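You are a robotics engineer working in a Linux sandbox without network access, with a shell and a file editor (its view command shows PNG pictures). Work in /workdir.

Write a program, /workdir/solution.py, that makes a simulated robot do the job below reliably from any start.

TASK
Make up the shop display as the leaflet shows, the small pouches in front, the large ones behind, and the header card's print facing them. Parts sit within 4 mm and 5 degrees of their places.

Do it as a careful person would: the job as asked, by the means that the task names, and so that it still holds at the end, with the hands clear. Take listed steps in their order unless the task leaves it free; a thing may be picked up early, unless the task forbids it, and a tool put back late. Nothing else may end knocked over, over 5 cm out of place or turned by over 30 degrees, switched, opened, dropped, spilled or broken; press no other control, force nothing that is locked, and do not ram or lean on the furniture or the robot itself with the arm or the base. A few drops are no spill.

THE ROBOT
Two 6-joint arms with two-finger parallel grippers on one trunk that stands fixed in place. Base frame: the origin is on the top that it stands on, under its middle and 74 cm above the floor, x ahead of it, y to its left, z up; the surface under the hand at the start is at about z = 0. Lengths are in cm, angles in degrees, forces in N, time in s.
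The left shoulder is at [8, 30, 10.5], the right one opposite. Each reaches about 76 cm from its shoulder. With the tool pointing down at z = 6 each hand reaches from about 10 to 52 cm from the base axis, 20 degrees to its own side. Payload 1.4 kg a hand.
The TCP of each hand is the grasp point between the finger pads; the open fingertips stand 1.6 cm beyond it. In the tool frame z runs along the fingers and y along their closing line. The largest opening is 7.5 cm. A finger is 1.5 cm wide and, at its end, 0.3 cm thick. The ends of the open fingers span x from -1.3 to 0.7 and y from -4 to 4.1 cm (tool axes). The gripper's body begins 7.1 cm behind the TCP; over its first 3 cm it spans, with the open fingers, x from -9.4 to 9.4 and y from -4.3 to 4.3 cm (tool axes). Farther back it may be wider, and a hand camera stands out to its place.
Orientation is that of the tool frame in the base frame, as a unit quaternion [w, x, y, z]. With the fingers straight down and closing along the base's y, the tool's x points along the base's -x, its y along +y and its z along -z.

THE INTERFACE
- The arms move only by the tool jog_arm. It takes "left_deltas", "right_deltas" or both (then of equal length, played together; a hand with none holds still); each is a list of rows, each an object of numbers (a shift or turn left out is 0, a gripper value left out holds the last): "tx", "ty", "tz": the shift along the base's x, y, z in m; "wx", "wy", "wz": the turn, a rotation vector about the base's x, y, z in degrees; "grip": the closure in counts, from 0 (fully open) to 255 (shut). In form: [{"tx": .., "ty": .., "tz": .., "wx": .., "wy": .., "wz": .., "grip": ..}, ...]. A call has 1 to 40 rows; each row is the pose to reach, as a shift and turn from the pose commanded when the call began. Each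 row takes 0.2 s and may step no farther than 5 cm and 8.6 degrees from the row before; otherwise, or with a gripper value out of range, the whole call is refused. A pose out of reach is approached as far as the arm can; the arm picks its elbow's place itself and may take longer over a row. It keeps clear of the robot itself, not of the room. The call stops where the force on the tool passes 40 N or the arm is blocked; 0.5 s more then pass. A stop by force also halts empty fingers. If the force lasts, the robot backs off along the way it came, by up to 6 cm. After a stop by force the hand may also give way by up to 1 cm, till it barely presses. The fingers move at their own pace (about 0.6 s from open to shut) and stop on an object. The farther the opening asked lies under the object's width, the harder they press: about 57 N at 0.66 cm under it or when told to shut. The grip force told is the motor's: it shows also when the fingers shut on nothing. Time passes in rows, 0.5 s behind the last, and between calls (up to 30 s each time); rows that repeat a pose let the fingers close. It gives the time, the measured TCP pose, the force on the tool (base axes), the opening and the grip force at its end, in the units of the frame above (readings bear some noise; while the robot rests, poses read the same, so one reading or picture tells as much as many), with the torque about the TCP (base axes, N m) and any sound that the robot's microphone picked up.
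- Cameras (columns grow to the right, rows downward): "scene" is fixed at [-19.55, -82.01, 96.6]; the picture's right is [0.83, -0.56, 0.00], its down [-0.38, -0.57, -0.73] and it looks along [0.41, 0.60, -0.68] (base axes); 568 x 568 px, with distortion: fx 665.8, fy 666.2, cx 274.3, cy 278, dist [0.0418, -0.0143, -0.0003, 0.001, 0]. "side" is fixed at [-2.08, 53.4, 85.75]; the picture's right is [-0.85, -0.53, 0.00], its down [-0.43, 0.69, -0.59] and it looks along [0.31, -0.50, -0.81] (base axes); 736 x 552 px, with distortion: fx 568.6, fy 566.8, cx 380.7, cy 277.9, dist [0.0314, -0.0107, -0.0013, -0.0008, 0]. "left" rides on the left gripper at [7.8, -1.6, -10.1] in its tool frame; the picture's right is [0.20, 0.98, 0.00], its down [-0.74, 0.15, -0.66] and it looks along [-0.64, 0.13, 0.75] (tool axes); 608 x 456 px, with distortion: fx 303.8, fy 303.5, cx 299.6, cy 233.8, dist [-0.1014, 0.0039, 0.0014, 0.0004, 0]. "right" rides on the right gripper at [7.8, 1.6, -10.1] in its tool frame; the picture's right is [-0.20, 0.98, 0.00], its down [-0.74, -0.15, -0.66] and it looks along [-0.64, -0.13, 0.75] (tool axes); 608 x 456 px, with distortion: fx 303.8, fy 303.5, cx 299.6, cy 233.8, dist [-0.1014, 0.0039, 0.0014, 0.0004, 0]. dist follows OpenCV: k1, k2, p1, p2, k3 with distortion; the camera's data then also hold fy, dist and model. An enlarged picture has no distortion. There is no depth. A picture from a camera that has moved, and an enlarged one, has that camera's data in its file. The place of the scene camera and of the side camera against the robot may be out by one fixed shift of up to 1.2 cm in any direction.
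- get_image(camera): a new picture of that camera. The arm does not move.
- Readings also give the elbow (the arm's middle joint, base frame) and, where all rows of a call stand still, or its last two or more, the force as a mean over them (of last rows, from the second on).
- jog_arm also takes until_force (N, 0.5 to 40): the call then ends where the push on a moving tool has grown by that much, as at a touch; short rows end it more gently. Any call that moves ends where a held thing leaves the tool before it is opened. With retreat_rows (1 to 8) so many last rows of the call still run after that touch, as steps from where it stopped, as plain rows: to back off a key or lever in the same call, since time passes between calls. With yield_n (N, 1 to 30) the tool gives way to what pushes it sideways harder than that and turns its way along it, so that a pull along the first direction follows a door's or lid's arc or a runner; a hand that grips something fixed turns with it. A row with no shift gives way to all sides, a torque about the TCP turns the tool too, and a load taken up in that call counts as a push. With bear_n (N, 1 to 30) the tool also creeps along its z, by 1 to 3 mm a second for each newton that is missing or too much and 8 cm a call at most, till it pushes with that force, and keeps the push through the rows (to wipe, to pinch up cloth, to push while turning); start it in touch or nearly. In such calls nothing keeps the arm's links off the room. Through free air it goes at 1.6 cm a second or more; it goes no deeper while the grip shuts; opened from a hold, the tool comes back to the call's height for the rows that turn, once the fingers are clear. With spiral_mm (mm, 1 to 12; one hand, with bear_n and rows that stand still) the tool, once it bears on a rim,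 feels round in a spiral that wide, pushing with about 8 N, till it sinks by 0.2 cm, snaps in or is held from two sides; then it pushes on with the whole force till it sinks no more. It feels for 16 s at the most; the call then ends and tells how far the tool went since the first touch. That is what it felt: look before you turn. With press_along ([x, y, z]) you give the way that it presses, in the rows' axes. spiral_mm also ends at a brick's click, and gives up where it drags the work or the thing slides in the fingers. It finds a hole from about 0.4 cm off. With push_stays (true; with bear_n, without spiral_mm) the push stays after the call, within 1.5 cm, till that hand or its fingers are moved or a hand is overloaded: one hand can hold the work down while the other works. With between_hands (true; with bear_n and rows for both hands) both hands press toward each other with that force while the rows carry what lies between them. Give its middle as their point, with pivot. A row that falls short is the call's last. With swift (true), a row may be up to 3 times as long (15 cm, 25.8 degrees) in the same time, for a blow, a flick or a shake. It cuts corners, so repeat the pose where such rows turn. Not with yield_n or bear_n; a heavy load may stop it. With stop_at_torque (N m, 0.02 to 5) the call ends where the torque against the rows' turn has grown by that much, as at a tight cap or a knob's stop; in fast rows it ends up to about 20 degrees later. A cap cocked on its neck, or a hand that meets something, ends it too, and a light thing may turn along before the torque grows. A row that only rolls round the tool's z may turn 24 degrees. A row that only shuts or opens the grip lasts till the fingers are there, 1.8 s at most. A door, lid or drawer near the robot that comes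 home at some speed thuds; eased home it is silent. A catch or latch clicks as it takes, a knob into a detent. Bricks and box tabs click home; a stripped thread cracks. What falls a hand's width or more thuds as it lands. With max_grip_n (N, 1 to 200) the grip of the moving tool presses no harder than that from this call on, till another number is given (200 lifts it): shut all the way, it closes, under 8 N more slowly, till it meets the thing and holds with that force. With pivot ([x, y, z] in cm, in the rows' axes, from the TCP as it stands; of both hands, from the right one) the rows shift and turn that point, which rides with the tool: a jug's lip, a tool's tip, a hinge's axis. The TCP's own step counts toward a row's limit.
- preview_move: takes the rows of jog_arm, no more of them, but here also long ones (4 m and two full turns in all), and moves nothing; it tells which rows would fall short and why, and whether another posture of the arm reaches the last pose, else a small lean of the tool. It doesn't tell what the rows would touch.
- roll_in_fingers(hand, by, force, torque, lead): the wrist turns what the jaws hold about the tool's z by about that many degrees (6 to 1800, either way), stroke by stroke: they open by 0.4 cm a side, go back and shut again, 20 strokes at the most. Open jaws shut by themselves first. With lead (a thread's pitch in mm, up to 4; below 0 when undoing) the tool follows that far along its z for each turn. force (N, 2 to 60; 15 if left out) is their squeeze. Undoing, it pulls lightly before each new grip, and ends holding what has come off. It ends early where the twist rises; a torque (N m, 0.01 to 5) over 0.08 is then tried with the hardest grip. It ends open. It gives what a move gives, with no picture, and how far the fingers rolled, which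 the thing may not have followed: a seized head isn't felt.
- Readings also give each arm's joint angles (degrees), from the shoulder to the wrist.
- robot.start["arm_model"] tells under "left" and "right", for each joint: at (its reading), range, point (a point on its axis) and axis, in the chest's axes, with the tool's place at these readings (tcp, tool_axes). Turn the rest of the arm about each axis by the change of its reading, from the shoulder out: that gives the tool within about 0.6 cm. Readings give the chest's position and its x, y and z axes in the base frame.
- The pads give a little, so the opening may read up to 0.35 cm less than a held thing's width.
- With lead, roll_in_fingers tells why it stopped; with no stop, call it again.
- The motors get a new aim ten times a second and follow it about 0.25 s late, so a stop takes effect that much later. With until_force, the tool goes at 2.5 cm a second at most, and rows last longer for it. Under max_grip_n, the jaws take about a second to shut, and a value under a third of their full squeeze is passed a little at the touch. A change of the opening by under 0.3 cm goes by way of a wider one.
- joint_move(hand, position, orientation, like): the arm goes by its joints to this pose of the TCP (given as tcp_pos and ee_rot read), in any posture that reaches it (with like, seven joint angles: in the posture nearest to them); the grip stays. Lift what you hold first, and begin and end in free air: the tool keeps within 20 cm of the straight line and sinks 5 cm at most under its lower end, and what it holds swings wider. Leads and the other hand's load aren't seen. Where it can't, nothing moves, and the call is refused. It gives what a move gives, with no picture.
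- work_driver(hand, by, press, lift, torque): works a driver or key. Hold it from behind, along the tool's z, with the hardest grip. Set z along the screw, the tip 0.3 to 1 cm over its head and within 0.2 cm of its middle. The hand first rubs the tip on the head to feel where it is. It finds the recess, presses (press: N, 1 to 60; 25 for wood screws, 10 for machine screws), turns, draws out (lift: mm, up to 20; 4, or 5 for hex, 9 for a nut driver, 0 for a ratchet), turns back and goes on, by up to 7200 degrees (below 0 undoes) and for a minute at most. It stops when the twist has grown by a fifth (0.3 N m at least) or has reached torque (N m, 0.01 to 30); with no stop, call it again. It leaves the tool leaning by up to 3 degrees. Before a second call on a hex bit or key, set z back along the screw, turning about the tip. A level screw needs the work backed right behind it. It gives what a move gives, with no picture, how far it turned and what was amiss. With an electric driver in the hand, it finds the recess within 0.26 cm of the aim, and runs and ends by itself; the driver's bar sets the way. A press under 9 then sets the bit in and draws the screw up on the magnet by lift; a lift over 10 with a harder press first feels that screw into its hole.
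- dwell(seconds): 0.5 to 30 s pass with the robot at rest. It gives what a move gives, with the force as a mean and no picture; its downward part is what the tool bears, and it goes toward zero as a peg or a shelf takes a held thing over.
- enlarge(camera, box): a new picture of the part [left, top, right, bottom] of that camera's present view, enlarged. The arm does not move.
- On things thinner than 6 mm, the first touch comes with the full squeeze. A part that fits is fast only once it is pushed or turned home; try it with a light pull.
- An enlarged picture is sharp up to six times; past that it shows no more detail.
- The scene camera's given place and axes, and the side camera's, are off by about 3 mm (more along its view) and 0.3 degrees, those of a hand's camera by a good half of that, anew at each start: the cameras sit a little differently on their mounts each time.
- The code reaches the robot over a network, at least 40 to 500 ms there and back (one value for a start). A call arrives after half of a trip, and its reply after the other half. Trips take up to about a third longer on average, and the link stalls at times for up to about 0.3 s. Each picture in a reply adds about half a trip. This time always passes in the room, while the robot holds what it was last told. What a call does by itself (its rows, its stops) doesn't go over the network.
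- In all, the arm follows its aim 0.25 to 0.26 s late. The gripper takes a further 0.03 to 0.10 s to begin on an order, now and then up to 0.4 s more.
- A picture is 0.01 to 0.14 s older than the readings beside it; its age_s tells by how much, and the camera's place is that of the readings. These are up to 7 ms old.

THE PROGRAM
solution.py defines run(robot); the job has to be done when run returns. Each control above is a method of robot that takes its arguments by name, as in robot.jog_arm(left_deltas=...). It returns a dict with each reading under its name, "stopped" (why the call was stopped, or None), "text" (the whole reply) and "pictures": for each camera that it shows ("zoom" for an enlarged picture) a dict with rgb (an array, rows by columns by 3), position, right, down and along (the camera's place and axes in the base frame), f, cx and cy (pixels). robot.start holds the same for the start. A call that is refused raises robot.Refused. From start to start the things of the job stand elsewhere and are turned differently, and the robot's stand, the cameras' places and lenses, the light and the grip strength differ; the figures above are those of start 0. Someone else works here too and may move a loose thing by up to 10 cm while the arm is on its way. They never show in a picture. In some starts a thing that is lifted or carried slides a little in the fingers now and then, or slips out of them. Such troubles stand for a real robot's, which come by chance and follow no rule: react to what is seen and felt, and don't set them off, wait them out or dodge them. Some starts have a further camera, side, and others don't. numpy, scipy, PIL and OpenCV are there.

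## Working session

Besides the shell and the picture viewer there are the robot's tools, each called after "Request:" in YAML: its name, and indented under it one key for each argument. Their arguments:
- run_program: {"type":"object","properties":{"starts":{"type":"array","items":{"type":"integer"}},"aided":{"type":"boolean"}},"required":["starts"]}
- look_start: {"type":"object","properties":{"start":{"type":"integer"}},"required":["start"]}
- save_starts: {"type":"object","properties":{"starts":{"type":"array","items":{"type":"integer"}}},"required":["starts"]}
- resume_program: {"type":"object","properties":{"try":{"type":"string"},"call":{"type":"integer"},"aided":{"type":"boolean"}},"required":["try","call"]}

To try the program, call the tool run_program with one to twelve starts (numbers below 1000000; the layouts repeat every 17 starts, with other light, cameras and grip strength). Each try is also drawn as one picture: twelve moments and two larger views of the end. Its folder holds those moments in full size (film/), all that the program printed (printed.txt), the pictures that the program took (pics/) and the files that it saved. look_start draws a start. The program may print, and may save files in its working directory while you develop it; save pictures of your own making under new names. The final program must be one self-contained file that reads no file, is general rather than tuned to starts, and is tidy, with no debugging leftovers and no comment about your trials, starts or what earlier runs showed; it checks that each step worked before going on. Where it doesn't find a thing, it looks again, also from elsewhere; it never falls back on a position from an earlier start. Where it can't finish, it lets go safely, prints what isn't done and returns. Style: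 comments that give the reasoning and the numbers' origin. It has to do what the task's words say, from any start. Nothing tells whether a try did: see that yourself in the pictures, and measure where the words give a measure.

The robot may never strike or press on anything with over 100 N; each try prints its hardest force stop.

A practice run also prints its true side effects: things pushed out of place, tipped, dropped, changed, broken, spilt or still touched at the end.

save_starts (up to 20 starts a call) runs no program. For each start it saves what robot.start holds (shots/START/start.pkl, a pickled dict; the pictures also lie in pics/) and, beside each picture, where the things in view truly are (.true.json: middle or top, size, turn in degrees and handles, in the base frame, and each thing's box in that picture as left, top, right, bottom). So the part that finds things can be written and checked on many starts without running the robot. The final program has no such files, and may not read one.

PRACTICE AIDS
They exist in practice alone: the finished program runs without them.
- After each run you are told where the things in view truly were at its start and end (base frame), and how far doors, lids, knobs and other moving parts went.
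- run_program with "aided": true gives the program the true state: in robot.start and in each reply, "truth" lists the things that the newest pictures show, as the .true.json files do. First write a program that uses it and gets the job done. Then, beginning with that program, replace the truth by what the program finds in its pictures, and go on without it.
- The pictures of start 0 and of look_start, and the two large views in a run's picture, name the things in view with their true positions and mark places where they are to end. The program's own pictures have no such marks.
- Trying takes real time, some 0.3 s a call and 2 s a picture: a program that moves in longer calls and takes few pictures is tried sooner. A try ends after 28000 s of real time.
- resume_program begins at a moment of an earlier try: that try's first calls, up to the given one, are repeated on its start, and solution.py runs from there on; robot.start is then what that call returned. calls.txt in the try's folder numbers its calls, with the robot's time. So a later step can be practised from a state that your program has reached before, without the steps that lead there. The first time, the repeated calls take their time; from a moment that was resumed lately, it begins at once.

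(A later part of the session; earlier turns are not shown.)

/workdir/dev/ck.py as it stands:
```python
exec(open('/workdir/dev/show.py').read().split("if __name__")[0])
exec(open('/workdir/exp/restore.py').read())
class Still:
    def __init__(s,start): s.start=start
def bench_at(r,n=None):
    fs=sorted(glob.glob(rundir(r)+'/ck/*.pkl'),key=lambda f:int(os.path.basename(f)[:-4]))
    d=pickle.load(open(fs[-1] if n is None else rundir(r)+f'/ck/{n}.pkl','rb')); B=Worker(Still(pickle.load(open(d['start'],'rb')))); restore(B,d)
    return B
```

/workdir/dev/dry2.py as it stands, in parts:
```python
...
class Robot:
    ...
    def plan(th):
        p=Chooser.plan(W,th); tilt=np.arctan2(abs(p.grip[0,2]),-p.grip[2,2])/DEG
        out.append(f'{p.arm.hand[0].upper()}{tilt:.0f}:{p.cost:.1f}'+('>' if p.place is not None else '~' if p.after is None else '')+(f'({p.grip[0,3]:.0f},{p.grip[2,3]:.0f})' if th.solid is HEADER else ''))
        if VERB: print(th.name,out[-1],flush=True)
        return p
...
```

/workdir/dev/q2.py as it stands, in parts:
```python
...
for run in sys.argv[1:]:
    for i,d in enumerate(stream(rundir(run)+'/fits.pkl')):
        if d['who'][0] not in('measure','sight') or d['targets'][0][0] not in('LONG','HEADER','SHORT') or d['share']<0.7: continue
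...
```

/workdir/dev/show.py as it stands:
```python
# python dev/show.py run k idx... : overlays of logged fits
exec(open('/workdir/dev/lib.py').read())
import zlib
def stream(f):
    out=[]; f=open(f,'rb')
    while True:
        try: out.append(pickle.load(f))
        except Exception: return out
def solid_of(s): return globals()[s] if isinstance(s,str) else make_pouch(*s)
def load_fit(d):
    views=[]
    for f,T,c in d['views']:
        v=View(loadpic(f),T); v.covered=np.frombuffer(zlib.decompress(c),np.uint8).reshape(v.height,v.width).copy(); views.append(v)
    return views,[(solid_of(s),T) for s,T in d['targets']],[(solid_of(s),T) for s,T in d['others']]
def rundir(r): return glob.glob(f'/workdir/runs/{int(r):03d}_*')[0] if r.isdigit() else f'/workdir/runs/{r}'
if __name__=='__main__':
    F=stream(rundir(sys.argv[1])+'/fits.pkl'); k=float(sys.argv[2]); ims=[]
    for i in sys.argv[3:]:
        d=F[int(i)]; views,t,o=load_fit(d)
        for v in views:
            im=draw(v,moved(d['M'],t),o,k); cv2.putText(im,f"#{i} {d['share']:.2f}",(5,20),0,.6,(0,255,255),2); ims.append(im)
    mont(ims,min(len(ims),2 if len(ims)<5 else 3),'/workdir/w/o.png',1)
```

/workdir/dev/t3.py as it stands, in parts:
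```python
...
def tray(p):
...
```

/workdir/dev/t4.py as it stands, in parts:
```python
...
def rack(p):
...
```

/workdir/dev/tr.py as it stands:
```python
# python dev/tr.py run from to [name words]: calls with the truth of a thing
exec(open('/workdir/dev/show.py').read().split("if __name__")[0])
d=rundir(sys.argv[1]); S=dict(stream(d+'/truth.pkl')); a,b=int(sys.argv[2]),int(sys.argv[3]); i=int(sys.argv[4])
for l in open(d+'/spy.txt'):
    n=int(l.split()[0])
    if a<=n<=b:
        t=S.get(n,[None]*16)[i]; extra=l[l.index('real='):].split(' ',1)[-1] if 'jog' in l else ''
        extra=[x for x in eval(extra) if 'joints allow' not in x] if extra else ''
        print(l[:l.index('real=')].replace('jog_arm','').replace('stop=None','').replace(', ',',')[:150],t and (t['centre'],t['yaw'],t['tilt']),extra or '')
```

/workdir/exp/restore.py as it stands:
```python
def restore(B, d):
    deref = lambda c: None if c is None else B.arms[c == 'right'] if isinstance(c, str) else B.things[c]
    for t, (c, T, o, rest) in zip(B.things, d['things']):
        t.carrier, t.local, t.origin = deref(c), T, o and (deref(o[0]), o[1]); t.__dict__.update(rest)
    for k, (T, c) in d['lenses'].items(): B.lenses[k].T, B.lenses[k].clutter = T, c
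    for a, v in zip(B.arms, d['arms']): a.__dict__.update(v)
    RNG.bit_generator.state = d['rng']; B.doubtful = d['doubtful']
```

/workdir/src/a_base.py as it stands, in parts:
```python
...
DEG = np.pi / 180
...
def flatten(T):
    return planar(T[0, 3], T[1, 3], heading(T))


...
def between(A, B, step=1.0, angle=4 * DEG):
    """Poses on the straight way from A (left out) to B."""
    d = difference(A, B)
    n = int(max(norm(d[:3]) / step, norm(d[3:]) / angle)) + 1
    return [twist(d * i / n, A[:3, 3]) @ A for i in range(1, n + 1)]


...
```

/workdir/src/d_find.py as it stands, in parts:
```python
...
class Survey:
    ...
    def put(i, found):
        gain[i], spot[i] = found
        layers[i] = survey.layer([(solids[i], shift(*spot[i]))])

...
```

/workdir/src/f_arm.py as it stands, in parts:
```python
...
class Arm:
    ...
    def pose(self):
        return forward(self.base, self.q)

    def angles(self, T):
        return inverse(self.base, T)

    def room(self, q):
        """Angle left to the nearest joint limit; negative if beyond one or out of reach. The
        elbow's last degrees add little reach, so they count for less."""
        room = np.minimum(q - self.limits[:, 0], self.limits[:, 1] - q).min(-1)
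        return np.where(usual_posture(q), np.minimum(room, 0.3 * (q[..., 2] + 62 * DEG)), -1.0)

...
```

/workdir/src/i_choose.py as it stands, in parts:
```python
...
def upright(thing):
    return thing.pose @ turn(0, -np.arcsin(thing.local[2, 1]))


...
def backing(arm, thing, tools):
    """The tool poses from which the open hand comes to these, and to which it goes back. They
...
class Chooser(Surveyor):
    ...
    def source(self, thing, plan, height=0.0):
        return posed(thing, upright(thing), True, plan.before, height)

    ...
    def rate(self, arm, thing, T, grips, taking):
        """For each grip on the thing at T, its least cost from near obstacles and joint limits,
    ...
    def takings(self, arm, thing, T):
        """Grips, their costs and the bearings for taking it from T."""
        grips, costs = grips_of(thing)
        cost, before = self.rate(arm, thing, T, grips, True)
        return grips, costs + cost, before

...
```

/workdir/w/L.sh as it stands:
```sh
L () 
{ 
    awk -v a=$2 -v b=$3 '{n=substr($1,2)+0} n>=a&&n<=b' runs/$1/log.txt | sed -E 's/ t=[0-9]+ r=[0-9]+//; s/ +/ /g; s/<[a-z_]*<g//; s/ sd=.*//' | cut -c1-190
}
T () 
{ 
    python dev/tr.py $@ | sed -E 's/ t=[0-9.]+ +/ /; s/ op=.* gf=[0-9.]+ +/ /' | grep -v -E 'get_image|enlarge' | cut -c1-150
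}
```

```bash
cd /workdir; . w/L.sh; L 020_start104 848 856 | cut -c1-150; L 020_start103 653 656 | cut -c1-150; cat > w/t.py <<'EOF'
exec(open('/workdir/dev/ck.py').read())
for r,n,i in (('020_start104',848,5),('020_start103',648,13)):
    B=bench_at(r,n); th=(B.cards+B.pouches)[i]; p=B.plan(th); arm=p.arm; print(th.name,p.cost,arm.hand,arm.errors[:6]/DEG, th.pose[:3,3])
    tool=B.source(th,p)@p.grip; b=backing(arm,th,tool); q=arm.angles(np.array([b]+between(b,tool,1.5))); print(np.round(q/DEG),arm.room(q)/DEG)
    if i==5:
      for a in B.arms:
        g,c,_=B.takings(a,th,upright(th)); c2,_=B.rate(a,th,B.tray.pose@th.goal,g,False); print(a.hand,np.isfinite(c).sum(),np.isfinite(c2).sum(),np.isfinite(c+c2).sum())
EOF
python w/t.py
```

```text
[848] fit#395 register<register_near<check TRAY views=1 share=0.75 worst=0.72 n=907 x=[ 0.04 0.02 -0.07 0.28 -0.01 0.2 ]
[848] fit#396 register<register_near<check TRAY views=1 share=0.75 worst=0.68 n=800 x=[-0.07 0.12 -0.01 0.22 0.18 0.36]
[848] fit#397 register<register_near<check TRAY views=1 share=0.78 worst=0.74 n=1245 x=[ 0.64 0.26 -0.12 -0.03 0.41 0.06]
[848] fit#398 register<register_near<check TRAY views=1 share=0.75 worst=0.70 n=1300 x=[ 0.19 -0.16 -0.14 0.2 0.04 0.08]
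[848] fit#399 inspect SHORT views=4 share=0.86 worst=0.59 n=186 x=[ 0. 0.01 0.02 -0.08 0.02 -0.01]
[848] fit#400 inspect SHORT views=4 share=0.87 worst=0.64 n=186 x=[-0. 0.02 0.05 0.36 0.01 -0.24]
[848] fit#401 inspect SHORT views=4 share=0.84 worst=0.72 n=228 x=[ 0. -0.01 0.03 0.15 -0.01 -0. ]
[848] fit#402 inspect SHORT views=4 share=0.83 worst=0.66 n=226 x=[-0. -0.01 0.05 0.16 -0.03 -0.09]
[848] fit#403 inspect SHORT views=4 share=0.77 worst=0.74 n=235 x=[ 0.01 -0. 0.02 -0.04 0.01 -0. ]
[848] fit#404 inspect SHORT views=4 share=0.76 worst=0.65 n=232 x=[ 0. 0. 0.04 0.02 -0.01 -0.04]
[848] fit#405 inspect LONG views=4 share=0.89 worst=0.41 n=247 x=[-0.01 -0.02 0.02 -0.02 -0.17 0. ]
[848] fit#406 inspect LONG views=4 share=0.88 worst=0.42 n=246 x=[-0.02 -0.05 0.08 0.02 -0.19 0.03]
[848] fit#407 inspect LONG views=4 share=0.82 worst=0.58 n=175 x=[-0. 0. 0.01 -0.02 -0.11 0.01]
[848] fit#408 inspect LONG views=4 share=0.78 worst=0.58 n=185 x=[ 0.05 -0. 0.04 -0.09 -0.97 0.1 ]
[848] fit#409 inspect (7.2, 4) views=4 share=0.83 worst=0.80 n=145 x=[ 0. -0.03 -0.01 0. 0. -0. ]
[848] fit#410 inspect (7.2, 4) views=4 share=0.93 worst=0.88 n=162 x=[ 0.02 -0.02 -0.12 -0.29 0.02 -0. ]
[848] fit#411 inspect (7.2, 5) views=4 share=0.85 worst=0.80 n=159 x=[-0.01 -0.03 -0.01 0. 0. 0. ]
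[848] fit#412 inspect (7.2, 5) views=4 share=0.85 worst=0.80 n=158 x=[ 0. -0.03 -0.12 -0.05 0.1 -0. ]
[848] fit#413 inspect (7.2, 6) views=4 share=0.92 worst=0.89 n=171 x=[ 0. -0.06 -0.01 0. -0. 0. ]
[848] fit#414 inspect (7.2, 6) views=4 share=0.93 worst=0.90 n=171 x=[ 0.03 -0.06 -0.14 -0.04 -0.05 -0. ]
[848] fit#415 inspect (7.2, 7) views=4 share=0.87 worst=0.82 n=157 x=[ 0.01 -0.04 -0.01 -0. -0. 0. ]
[848] fit#416 inspect (7.2, 7) views=4 share=0.94 worst=0.92 n=170 x=[ 0.04 -0.06 -0.14 -0.09 -0.02 -0. ]
[848] fit#417 inspect (9.0, 4) views=4 share=0.88 worst=0.83 n=121 x=[ 0.01 -0.04 -0.01 0. -0.01 0. ]
[848] fit#418 inspect (9.0, 4) views=4 share=0.95 worst=0.91 n=129 x=[ 0.03 -0.05 -0.11 -0.14 -0.09 -0. ]
[848] fit#419 inspect (9.0, 5) views=4 share=0.83 worst=0.78 n=132 x=[-0.01 -0.07 -0.01 0.01 0.01 0. ]
[848] fit#420 inspect (9.0, 5) views=4 share=0.93 worst=0.91 n=145 x=[-0.03 -0.09 -0.13 -0.01 0.43 -0. ]
[848] fit#421 inspect (9.0, 6) views=4 share=0.86 worst=0.79 n=131 x=[ 0.03 0.04 -0.01 -0. 0. -0. ]
[848] fit#422 inspect (9.0, 6) views=4 share=0.94 worst=0.92 n=143 x=[ 0.06 0.05 -0.12 -0.04 0.07 -0. ]
[848] fit#423 inspect (9.0, 7) views=4 share=0.87 worst=0.81 n=124 x=[-0.06 -0. -0.01 -0.01 0. -0. ]
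[848] fit#424 inspect (9.0, 7) views=4 share=0.93 worst=0.88 n=132 x=[-0.12 -0.08 -0.12 -0.32 0.73 -0. ]
[848] fit#425 inspect (10.8, 4) views=4 share=0.85 worst=0.80 n=153 x=[ 0.02 -0.04 -0.01 0.01 -0.01 0. ]
[848] fit#426 inspect (10.8, 4) views=4 share=0.87 worst=0.81 n=157 x=[ 0.08 -0.03 -0.11 -0.06 -0.07 -0. ]
[848] fit#427 inspect (10.8, 5) views=4 share=0.79 worst=0.71 n=109 x=[ 0.09 -0.02 -0.01 0. 0.01 -0. ]
[848] fit#428 inspect (10.8, 5) views=4 share=0.86 worst=0.80 n=119 x=[ 0.09 -0.05 -0.12 -0.05 0.26 -0. ]
[848] fit#429 inspect (10.8, 6) views=4 share=0.88 worst=0.81 n=122 x=[ 0.02 0.05 -0.01 -0.01 0.01 -0. ]
[848] fit#430 inspect (10.8, 6) views=4 share=0.91 worst=0.84 n=124 x=[-0.02 -0.02 -0.12 -0.32 0.6 -0. ]
[848] fit#431 inspect (10.8, 7) views=4 share=0.87 worst=0.79 n=147 x=[ 0.03 -0.04 -0.01 -0.01 0.01 -0. ]
[848] fit#432 inspect (10.8, 7) views=4 share=0.95 worst=0.90 n=157 x=[ 0.05 -0.13 -0.11 -0.34 0.19 -0. ]
[848] CHECKPOINT 848
[848] === MOVE header card
[848] > move header card
[848] > plan header card
[848] > make_room header card Plan(21.8 left grip=[ 0. 0. 12.] -20 - [0. 9.] None None)
[848] > fetch header card Plan(21.8 left grip=[ 0. 0. 12.] -20 - [0. 9.] None None)
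[850] > glance
[852] news 0
[853] fit#433 follow_up<sight<fetch RACK views=1 share=0.56 worst=0.55 n=228 x=[ 0.15 -0.18 0.41 -0.08 0.74 0.04]
[853] fit#434 sight HEADER views=1 share=0.84 worst=0.54 n=120 x=[-0.02 0.02 -0. -0.02 0.09 -0.01]
[855] !! fetch Trouble("out of the left arm's reach") 
[855] > get_clear
[653] news 0
[654] fit#319 sight (7.2, 7) views=1 share=0.33 worst=0.31 n=20 x=[ 0.7 -1.12 0.12 0.06 0.06 0. ]
[654] fit#320 sight (9.0, 7) views=1 share=0.88 worst=0.77 n=50 x=[ 0.08 -0.12 0.07 -0.02 -0.03 -0. ]
[654] fit#321 sight (10.8, 7) views=1 share=0.31 worst=0.26 n=18 x=[-0.69 0.68 -0.11 -0.08 -0.08 -0. ]
[656] !! fetch Trouble("out of the left arm's reach") 
[656] > get_clear
header card 21.838971899204857 left [-0.655 -0.394  0.169 -2.656  0.874  3.552] [43.9   47.263  0.934]
[[ 19.  17. -22.  75.  20. -89.]
 [ 19.  19. -22.  76.  20. -88.]
 [ 20.  21. -23.  77.  20. -87.]
 [ 21.  23. -23.  77.  19. -86.]
 [ 22.  26. -24.  78.  19. -86.]
 [ 22.  28. -26.  79.  19. -85.]
 [ 23.  31. -27.  80.  19. -84.]] [10.151  9.438  8.685  7.88   7.013  6.07   5.038]
left 24 63 0
right 0 75 0Traceback (most recent call last):
  File "/workdir/w/t.py", line 3, in <module>
    B=bench_at(r,n); th=(B.cards+B.pouches)[i]; p=B.plan(th); arm=p.arm; print(th.name,p.cost,arm.hand,arm.errors[:6]/DEG, th.pose[:3,3])
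  File "<string>", line 7, in bench_at
FileNotFoundError: [Errno 2] No such file or directory: '/workdir/runs/020_start103/ck/648.pkl'
```

```bash
cd /workdir; ls runs/020_start103/ck | sort -n | tr '\n' ' '; sed -n '849,857p' runs/020_start104/spy.txt | cut -c1-260; cat > w/t.py <<'EOF'
exec(open('/workdir/dev/ck.py').read())
B=bench_at('020_start104',848); th=B.cards[5]; p=B.plan(th); arm=p.arm
F=stream(rundir('020_start104')+'/fits.pkl')
def show():
    tool=B.source(th,p)@p.grip; b=backing(arm,th,tool); q=arm.angles(np.array([b,tool,B.source(th,p,2.5)@p.grip])); print(np.round(q/DEG),arm.room(q)/DEG); return q
q0=show()
B.rack.put(F[433]['M']@flatten(B.rack.pose)); th.put(F[434]['M']@F[434]['targets'][0][1],B.rack); show()
EOF
python w/t.py
```

```text
41.pkl 96.pkl 155.pkl 196.pkl 241.pkl 299.pkl 353.pkl 385.pkl 412.pkl 444.pkl 469.pkl 496.pkl 524.pkl 555.pkl 583.pkl 613.pkl 647.pkl 658.pkl 691.pkl 718.pkl 747.pkl 778.pkl 808.pkl 852.pkl 920.pkl 849 t=1439.6 jog_arm left rows=3 102 tcp=[27.65, 17.05, 39.54] F=[0.2, 0.6, -0.9] M=[0.01, -0.01, 0.02] op=4.46 gf=0.0 stop=None real=17.8 ["left joints allow a turn about the tool's z of: [120.0, -120.0]"]
850 t=1444.5 jog_arm left rows=21  tcp=[44.13, 44.61, 20.35] F=[-8.7, -1.4, -6.6] M=[-0.01, -0.08, -0.06] op=4.46 gf=0.0 stop=None real=4.2 ["left joints allow a turn about the tool's z of: [220.0, -20.0]"]
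851 get_image {'camera': 'scene'} real=1.9
852 get_image {'camera': 'side'} real=2.2
853 get_image {'camera': 'left'} real=2.3
854 t=1447.5 jog_arm left rows=1  tcp=[44.09, 44.81, 20.48] F=[-1.6, -0.4, -0.4] M=[-0.05, -0.04, 0.02] op=4.46 gf=0.0 stop=None real=1.4 ["left joints allow a turn about the tool's z of: [220.0, -20.0]"]
855 t=1448.8 jog_arm left rows=3 102 tcp=[44.09, 44.81, 20.48] F=[-1.6, -0.6, -2.5] M=[0.0, -0.01, 0.01] op=4.46 gf=0.0 stop=None real=1.0 ["left joints allow a turn about the tool's z of: [220.0, -20.0]"]
856 t=1449.7 jog_arm left rows=1  tcp=[44.07, 44.85, 20.53] F=[-4.9, -2.0, -4.5] M=[0.08, -0.05, 0.08] op=4.46 gf=0.1 stop=None real=0.9 ["left joints allow a turn about the tool's z of: [220.0, -20.0]"]
857 t=1450.7 jog_arm right rows=1  tcp=[40.11, -10.75, 38.35] F=[-0.1, 0.3, 0.2] M=[0.0, 0.01, -0.01] op=5.78 gf=0.1 stop=None real=0.8 ["right joints allow a turn about the tool's z of: [120.0, -110.0]"]
[[ 19.  17. -22.  75.  20. -89.]
 [ 23.  31. -27.  80.  19. -84.]
 [ 23.  23. -20.  76.  19. -84.]] [10.151  5.038  9.165]
[[ 18.  nan  nan  nan  20. -89.]
 [ 22.  33. -31.  83.  20. -85.]
 [ 23.  25. -24.  79.  19. -85.]] [-57.296   2.155   6.516]
```

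```bash
cd /workdir && ls && wc -l src/*.py
```

```text
build.py
dev
exp
pics
runs
shots
solution.py
src
start0
w
   182 src/a_base.py
   216 src/b_models.py
   243 src/c_vision.py
   241 src/d_find.py
   141 src/e_plan.py
   191 src/f_arm.py
   214 src/g_bench.py
   144 src/h_survey.py
   189 src/i_choose.py
   234 src/j_handle.py
   115 src/k_job.py
  2110 total
```

```bash
cd /workdir && cat src/a_base.py src/b_models.py
```

```text
"""Make up the shop display: dividers, pouches and header card, in the leaflet's order.

Lengths are in cm, angles in radians (DEG converts), poses are 4 x 4 matrices in the base frame.
"""
import itertools
from collections import namedtuple
from contextlib import suppress

import cv2
import numpy as np
from scipy.spatial import ConvexHull
from scipy.spatial.transform import Rotation

DEG = np.pi / 180
UP = np.array([0.0, 0.0, 1.0])
RNG = np.random.default_rng(0)


class Trouble(Exception):
    """A step didn't go as planned."""


class Surprise(Trouble):
    """Something isn't where it was thought to be, so the table has to be looked over again."""


class NoWay(Trouble):
    """No clear way was found for an arm; it hasn't moved."""


class GiveUp(Exception):
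    """Trying again hasn't helped."""


# ---------------------------------------------------------------------------------- poses

def rot(vector):
    return cv2.Rodrigues(np.asarray(vector, float))[0]


def rotvec(R):
    return Rotation.from_matrix(R[:3, :3]).as_rotvec()


def pose(R=None, p=(0, 0, 0)):
    T = np.eye(4)
    if R is not None:
        T[:3, :3] = R
    T[:3, 3] = p
    return T


def shift(x=0.0, y=0.0, z=0.0):
    return pose(p=(x, y, z))


def turn(axis, angle):
    """Turn about coordinate axis 0, 1 or 2; an array of angles gives a stack of poses."""
    c, s = np.cos(angle), np.sin(angle)
    T = np.zeros(np.shape(angle) + (4, 4))
    i, j = (axis + 1) % 3, (axis + 2) % 3
    T[..., axis, axis] = T[..., 3, 3] = 1
    T[..., i, i] = T[..., j, j] = c
    T[..., i, j], T[..., j, i] = -s, s
    return T


def shifts(points):
    """A stack of pure shifts."""
    T = np.tile(np.eye(4), np.shape(points)[:-1] + (1, 1))
    T[..., :3, 3] = points
    return T


def planar(x, y, yaw=0.0):
    return shift(x, y) @ turn(2, yaw)


def heading(T):
    return np.arctan2(T[1, 0], T[0, 0])


def flatten(T):
    return planar(T[0, 3], T[1, 3], heading(T))


def slant(T):
    """Angle between the frame's z axis and the vertical."""
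    return np.arccos(np.clip(T[2, 2], -1, 1))


def inv(T):
    return pose(T[:3, :3].T, -T[:3, :3].T @ T[:3, 3])


def apply(T, points):
    return np.asarray(points, float) @ T[:3, :3].T + T[:3, 3]


def twist(x, centre):
    """Shift by x[:3] and turn by the rotation vector x[3:] about centre."""
    R = rot(x[3:])
    return pose(R, centre + x[:3] - R @ centre)


def difference(A, B):
    """Shift and rotation vector that take pose A to pose B."""
    return np.r_[B[:3, 3] - A[:3, 3], rotvec(B[:3, :3] @ A[:3, :3].T)]


def between(A, B, step=1.0, angle=4 * DEG):
    """Poses on the straight way from A (left out) to B."""
    d = difference(A, B)
    n = int(max(norm(d[:3]) / step, norm(d[3:]) / angle)) + 1
    return [twist(d * i / n, A[:3, 3]) @ A for i in range(1, n + 1)]


def norm(v):
    return np.linalg.norm(v, axis=-1)


def unit(v):
    return v / (norm(v)[..., None] + 1e-12)


def spread(cm, degrees, frame=None):
    """Covariance of a twist from its standard deviations along and about the frame's axes."""
    root = np.diag(np.r_[np.broadcast_to(cm, 3), np.broadcast_to(degrees, 3) * DEG] + 1e-6)
    if frame is not None:
        root = np.kron(np.eye(2), frame[:3, :3]) @ root
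    return root @ root.T


# ----------------------------------------------------------------------------- kinematics
# Link lengths and ranges are those of robot.start["arm_model"]. The six angles here are base,
# shoulder, elbow, wrist pitch, wrist yaw and roll, with the same signs for both arms.

ARM_BASE = {"left": shift(6.0, 30.0, 10.5), "right": shift(6.0, -30.0, 10.5)}
LIMITS = np.array([[-148, 148], [-88, 118], [-88, 85], [-88, 88], [-88, 88], [-118, 118]]) * DEG
JOINT_AXIS = (2, 1, 1, 1, 2, 0)
SHOULDER, UPPER_ARM, FOREARM, WRIST = 2.0, 26.4, (24.5, 6.0), 7.4
JOINT_STEP = [shift(), shift(SHOULDER), shift(z=UPPER_ARM), shift(FOREARM[0], 0, FOREARM[1]),
              shift(WRIST), shift()]
TOOL_OFFSET = np.array([4.4, 0.0, 16.63])
TOOL_TURN = turn(1, np.pi / 2)


def links(base, q):
    """Frames of the six links and the tool, for one set of angles or a stack of them."""
    T, frames = base, []
    for i in range(6):
        T = T @ JOINT_STEP[i] @ turn(JOINT_AXIS[i], q[..., i])
        frames.append(T)
    return np.stack(frames + [T @ TOOL_TURN @ shift(*TOOL_OFFSET)], -3)


def forward(base, q):
    return links(base, q)[..., 6, :, :]


def inverse(base, T):
    """Angles (elbow up) that give the tool pose T, or a stack of them; NaN if out of reach."""
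    wrist = inv(base) @ T @ shift(*-TOOL_OFFSET) @ TOOL_TURN.T
    x, y, z = np.moveaxis(wrist[..., :3, 3], -1, 0)
    swing = np.arctan2(y, x)
    M = turn(2, -swing) @ wrist
    pitch, yaw = np.arctan2(-M[..., 2, 0], M[..., 0, 0]), np.arcsin(np.clip(M[..., 1, 0], -1, 1))
    N = turn(2, -yaw) @ turn(1, -pitch) @ M
    r, h = np.hypot(x, y) - SHOULDER - WRIST * np.cos(pitch), z + WRIST * np.sin(pitch)
    d, fore = np.hypot(r, h), np.hypot(*FOREARM)
    d = np.where((d > 3) & (d < UPPER_ARM + fore - 0.01), d, np.nan)
    shoulder = np.arctan2(r, h) - np.arccos((UPPER_ARM ** 2 + d * d - fore ** 2) / (2 * UPPER_ARM * d))
    slope = (np.arctan2(UPPER_ARM * np.cos(shoulder) - h, r - UPPER_ARM * np.sin(shoulder))
             + np.arctan2(FOREARM[1], FOREARM[0]))
    return np.stack([swing, shoulder, slope - shoulder, (pitch - slope + np.pi) % (2 * np.pi) - np.pi, yaw,
                     np.arctan2(N[..., 2, 1], N[..., 1, 1])], -1)


def pointing(yaw, tilt=0.0, lean=0.0):
    """Tool with the fingers down and its camera looking toward the heading yaw. tilt swings the
    fingertips toward that heading, lean along their closing line."""
    return turn(2, yaw) @ turn(1, -tilt) @ turn(0, lean) @ turn(1, np.pi)
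# ------------------------------------------------------------------- models of the things

TABLE, WOOD, WHITE, NAVY, BLUE, ORANGE, RED, GREEN, UNKNOWN, PAPER, ROOM, INK = range(12)
# How each surface differs from the grey table: log brightness, warmth, greenness (see tones).
LOOK = np.array([[0, 0, 0], [0, 0.27, 0.01], [0.3, 0.05, 0], [-0.7, -0.4, -0.05], [-0.4, -0.5, -0.14],
                 [-0.1, 0.52, -0.1], [-0.45, 0.55, -0.29], [-0.2, 0.14, 0.33], [0, 0, 0], [0.4, 0.03, 0]])


def prism(outline, axis, low, high, material=WOOD):
    """A convex outline (in the other two axes, in their order) drawn out along an axis, as
    eight bounding planes, a material and its edges."""
    n, flat = len(outline), [a for a in range(3) if a != axis]
    corners = np.zeros((2, n, 3))
    corners[:, :, flat] = outline
    corners[0, :, axis], corners[1, :, axis] = sorted((low, high))
    following = np.roll(corners, -1, 1)
    planes = np.tile([0.0, 0.0, 0.0, 1e3], (8, 1))
    normals = unit(np.cross(following[0] - corners[0], np.eye(3)[axis]))
    normals *= np.sign(((corners[0] - corners[0].mean(0)) * normals).sum(1))[:, None]
    planes[:n] = np.c_[normals, (normals * corners[0]).sum(1)]
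    planes[n, [axis, 3]], planes[n + 1, [axis, 3]] = (-1, -min(low, high)), (1, max(low, high))
    edges = np.concatenate([np.stack([corners, following], 2).reshape(-1, 2, 3), corners.swapaxes(0, 1)])
    return planes, material, edges


def block(x, y, z, material=WOOD):
    return prism([(x[0], y[0]), (x[1], y[0]), (x[1], y[1]), (x[0], y[1])], 2, *z, material)


class Solid:
    """A thing made of prisms. If its front is given, that is the material of its -y faces."""

    def __init__(self, parts, front=None):
        self.planes = np.array([part[0] for part in parts], np.float32)
        self.materials = np.array([part[1] for part in parts])
        self.edges = np.concatenate([part[2] for part in parts])
        self.low, self.high = self.edges.min((0, 1)), self.edges.max((0, 1))
        self.front = front

    def lines(self, eye):
        return self.edges

    def skin(self, step):
        """Rows of point, normal times area and material, spread over its bounding box."""
        rows = []
        for axis, side in itertools.product(range(3), (-1, 1)):
            count = np.maximum(np.rint((self.high - self.low) / step), 1)
            count[axis] = 1
            size = (self.high - self.low) / count
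            material = self.front if self.front is not None and (axis, side) == (1, -1) else self.materials[0]
            if np.delete(size, axis).min() > 2 * CARD:
                for index in np.ndindex(*count.astype(int)):
                    point = self.low + (np.add(index, 0.5) + side * np.eye(3)[axis] / 2) * size
                    rows.append([*point, *(side * np.eye(3)[axis] * size.prod() / size[axis]), material])
        return np.array(rows)

    def cast(self, eye, rays):
        """Distance (inf for a miss), material and normal where the rays first meet it."""
        normals = self.planes[..., :3].swapaxes(0, 1)
        slope = (normals.reshape(-1, 3) @ rays.T.astype(np.float32)).reshape(8, -1, len(rays))
        slope[np.abs(slope) < 1e-7] = 1e-7
        t = (self.planes[..., 3].T - normals @ eye.astype(np.float32))[..., None] / slope
        enter, leave = np.where(slope < 0, t, -1e9), np.where(slope > 0, t, 1e9).min(0)
        first = enter.max(0)
        first = np.where((first < leave) & (first > 0), first, np.inf)
        part, ray = first.argmin(0), np.arange(len(rays))
        normal, material = normals[enter[:, part, ray].argmax(0), part], self.materials[part]
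        if self.front is not None:
            material = np.where(normal[:, 1] < -0.9, self.front, material)
        return first[part, ray], material, normal


class Round:
    """A thing of stacked cones round z; the profile lists (z, radius, material from there up)."""

    def __init__(self, profile):
        self.z, self.r, self.materials = (np.array(column) for column in zip(*profile))
        self.slope = np.diff(self.r) / np.diff(self.z)
        self.low = np.array([-self.r.max(), -self.r.max(), self.z[0]])
        self.high = np.array([self.r.max(), self.r.max(), self.z[-1]])

    def lines(self, eye):
        """Its rings, and the two outlines of each cone as seen from the eye."""
        def at(i, angle):
            return np.stack(np.broadcast_arrays(self.r[i] * np.cos(angle), self.r[i] * np.sin(angle), self.z[i]), -1)

        rings = at(np.arange(len(self.z))[:, None], np.linspace(0, 2 * np.pi, 37))
        cone = np.arange(len(self.slope))
        cosine = (self.r[:-1] + self.slope * (eye[2] - self.z[:-1])) / np.hypot(eye[0], eye[1])
        cone = cone[np.abs(cosine) < 1]
        angles = np.arctan2(eye[1], eye[0]) + np.arccos(cosine[cone]) * np.array([[-1], [1]])
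        return np.concatenate([np.stack([rings[:, :-1], rings[:, 1:]], 2).reshape(-1, 2, 3),
                               np.stack([at(cone, angles), at(cone + 1, angles)], 2).reshape(-1, 2, 3)])

    def skin(self, step):
        rows = []
        for z0, z1, r0, r1, material in zip(self.z, self.z[1:], self.r, self.r[1:], self.materials):
            rings = max(round(np.hypot(z1 - z0, r1 - r0) / step), 1)
            for u in (np.arange(rings) + 0.5) / rings:
                z, r = z0 + u * (z1 - z0), r0 + u * (r1 - r0)
                count = max(round(2 * np.pi * r / step), 2)
                for angle in (np.arange(count) + len(rows) * 0.618) * 2 * np.pi / count:
                    out = np.array([np.cos(angle), np.sin(angle), 0])
                    normal = ((z1 - z0) * out + (r0 - r1) * UP) * 2 * np.pi * r / count / rings
                    rows.append([*(r * out + z * UP), *normal, material])
        return np.array(rows)

    def cast(self, eye, rays):
        k, r = self.slope[:, None], (self.r[:-1] + self.slope * (eye[2] - self.z[:-1]))[:, None]
        a = (rays[:, :2] ** 2).sum(1) - (k * rays[:, 2]) ** 2
        b = rays[:, :2] @ eye[:2] - r * k * rays[:, 2]
        with np.errstate(invalid="ignore", divide="ignore"):
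            t = (-b - np.sqrt(b * b - a * (eye[:2] @ eye[:2] - r * r))) / a
            z = eye[2] + t * rays[:, 2]
            t = np.where((z >= self.z[:-1, None]) & (z <= self.z[1:, None]) & (t > 0), t, np.inf)
        # Shading is too uneven on cloth to be foretold, so no normal is given.
        return t.min(0), self.materials[t.argmin(0)], np.zeros_like(rays)


# Sizes below were measured in close-up pictures.
# Tray frame: origin under its middle, x along it, +y toward the header's slot.
TRAY_X, TRAY_Y, TRAY_HEIGHT, WALL, FLOOR = 13.4, 10.45, 4.4, 0.6, 0.6
GUIDE_Y, CROSS_X, SLOT_Y = (-3.517, 2.817), (-6.4, 0.0, 6.4), 9.65
ROW_Y, COLUMN_X = (-6.7, -0.35, 6.0), (-9.6, -3.2, 3.2, 9.6)
CARD, DIVIDER_HEIGHT = 0.3, 3.8
# Rack frame: origin under its middle, x along the cards, +y toward the header card.
RACK_FLOOR, RACK_DEPTH, RACK_PITCH = 0.8, 1.5, 3.6
POUCH_RADIUS, POUCH_HEIGHTS = 2.2, (7.2, 9.0, 10.8)
COLOURS = {BLUE: "blue", ORANGE: "orange", RED: "red", GREEN: "green"}
LEAFLET_HALF, LEAFLET_LENGTH, LEAFLET_LEAN, LEAFLET_FOOT = 21.0, 30.3, 30 * DEG, 20.5


def make_tray():
    def lip(back, face, bottom):
        """Cross-section of a rib or wall with a lead-in chamfer on its face."""
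        return [(back, bottom), (face, bottom), (face, TRAY_HEIGHT - 0.45),
                (face - np.sign(face - back) * 0.23, TRAY_HEIGHT), (back, TRAY_HEIGHT)]

    x, y, z = TRAY_X - WALL, TRAY_Y - WALL, (0, TRAY_HEIGHT)
    parts = [block((-x, x), (-TRAY_Y, -y), z), block((-x, x), (-y, y), (0, FLOOR)),
             prism(lip(TRAY_Y, y, 0), 0, -x, x), prism(lip(SLOT_Y - 0.5, SLOT_Y - 0.2, FLOOR), 0, -x, x)]
    for end in (-1, 1):
        parts.append(block((end * x, end * TRAY_X), (-TRAY_Y, TRAY_Y), z))
        parts += [prism(lip(guide + side * 0.6, guide + side * 0.2, FLOOR), 0, end * x, end * (x - 0.6))
                  for guide in GUIDE_Y for side in (-1, 1)]
    parts.append(block((-x, x), (-TRAY_Y - 0.004, -TRAY_Y), (0.6, 3.9), WHITE))
    parts += [block((column - 2.9, column + 2.9), (-TRAY_Y - 0.008, -TRAY_Y), (1.05, 3.45), colour)
              for column, colour in zip(COLUMN_X, COLOURS)]
    return Solid(parts)


def make_divider(half, slots, slots_up, material):
    """Card frame: origin in the middle of the lower edge, x along it, z up."""
    top, root, mouth = DIVIDER_HEIGHT, DIVIDER_HEIGHT - 1.95, DIVIDER_HEIGHT - 0.44
    outlines, ends = [[(-half, 0), (half, 0), (half, root), (-half, root)]], [-half, *slots, half]
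    for a, b in zip(ends, ends[1:]):
        left = [(a, top), (a, root)] if a == -half else [(a + 0.4, top), (a + 0.19, mouth), (a + 0.19, root)]
        right = [(b, root), (b, top)] if b == half else [(b - 0.19, root), (b - 0.19, mouth), (b - 0.4, top)]
        outlines.append(left + right)
    return Solid([prism([(x, z if slots_up else top - z) for x, z in outline], 1, -CARD / 2, CARD / 2, material)
                  for outline in outlines])


def make_rack():
    parts = [block((-7.4, 7.4), (-10.2, 10.2), (0, RACK_FLOOR))]
    for y, end, side in itertools.product((np.arange(6) - 2.5) * RACK_PITCH, (-1, 1), (-1, 1)):
        parts.append(block((end * 4.7, end * 6.8), (y + side * 0.2, y + side * 0.8), (RACK_FLOOR, RACK_FLOOR + RACK_DEPTH)))
    return Solid(parts)


def make_pouch(height, colour):
    """Pouch frame: origin in the middle of its foot, z up. The white band and the gathered top
    are alike in all sizes."""
    top = [(4.14, 2.19, WHITE), (1.86, POUCH_RADIUS, colour), (1.35, 2.1, colour), (1.0, 1.84, colour),
           (0.55, 0.85, colour), (0.01, 0.9, colour), (0, 0, colour)]
    return Round([(0, 0, colour), (0.01, 1.86, colour), (0.3, 2.17, colour)]
                 + [(height - below, radius, material) for below, radius, material in top])


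def make_leaflet():
    """Leaflet frame: origin under the middle of its lower edge, x away from the reader."""
    x, z = LEAFLET_LENGTH * np.sin(LEAFLET_LEAN), LEAFLET_LENGTH * np.cos(LEAFLET_LEAN)
    return Solid([prism([(-0.3, 0.1), (0.1, 0), (x + 0.1, z), (x - 0.3, z + 0.1)], 1, -LEAFLET_HALF, LEAFLET_HALF, PAPER)])


TRAY, RACK, LEAFLET = make_tray(), make_rack(), make_leaflet()
LONG = make_divider(12.7, CROSS_X, True, WOOD)
SHORT = make_divider(9.4, (-3.167, 3.167), False, WHITE)
HEADER = Solid([block((-12.6, 12.6), (-CARD / 2, CARD / 2), (0, 16.5))], front=NAVY)
# The cards as they stand in the rack; the tall header leans back by 3 degrees.
RACKED = [(card, shift(0, (i - 2.5) * RACK_PITCH, RACK_FLOOR) @ turn(0, -3 * DEG * (card is HEADER)))
          for i, card in enumerate([SHORT] * 3 + [LONG] * 2 + [HEADER])]


# The mast between the arms, as rods (end, end, radius).
MAST = [((0, 0, 0), (0, 0, 6), 5.5), ((1, 0, 9), (-15, 0, 54), 2.4), ((-15.5, 0, 55), (-17.5, 0, 62), 3.3)]


def cast(things, eye, rays):
    """Distance, material and normal of what each ray meets first among (solid, pose) pairs."""
    distance, material = np.full(len(rays), np.inf), np.full(len(rays), TABLE)
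    normal = np.zeros_like(rays)
    for solid, T in things:
        origin, local = apply(inv(T), eye), rays @ T[:3, :3] + 1e-9
        t = (np.stack([solid.low - 0.01, solid.high + 0.01]) - origin)[:, None] / local
        near = np.flatnonzero(t.min(0).max(1) < np.minimum(t.max(0).min(1), distance))
        if len(near):
            t, m, n = solid.cast(origin, local[near])
            nearer = t < distance[near]
            hit = near[nearer]
            distance[hit], material[hit], normal[hit] = t[nearer], m[nearer], n[nearer] @ T[:3, :3].T
    return distance, material, normal


def moved(M, things):
    return [(solid, M @ T) for solid, T in things]
```

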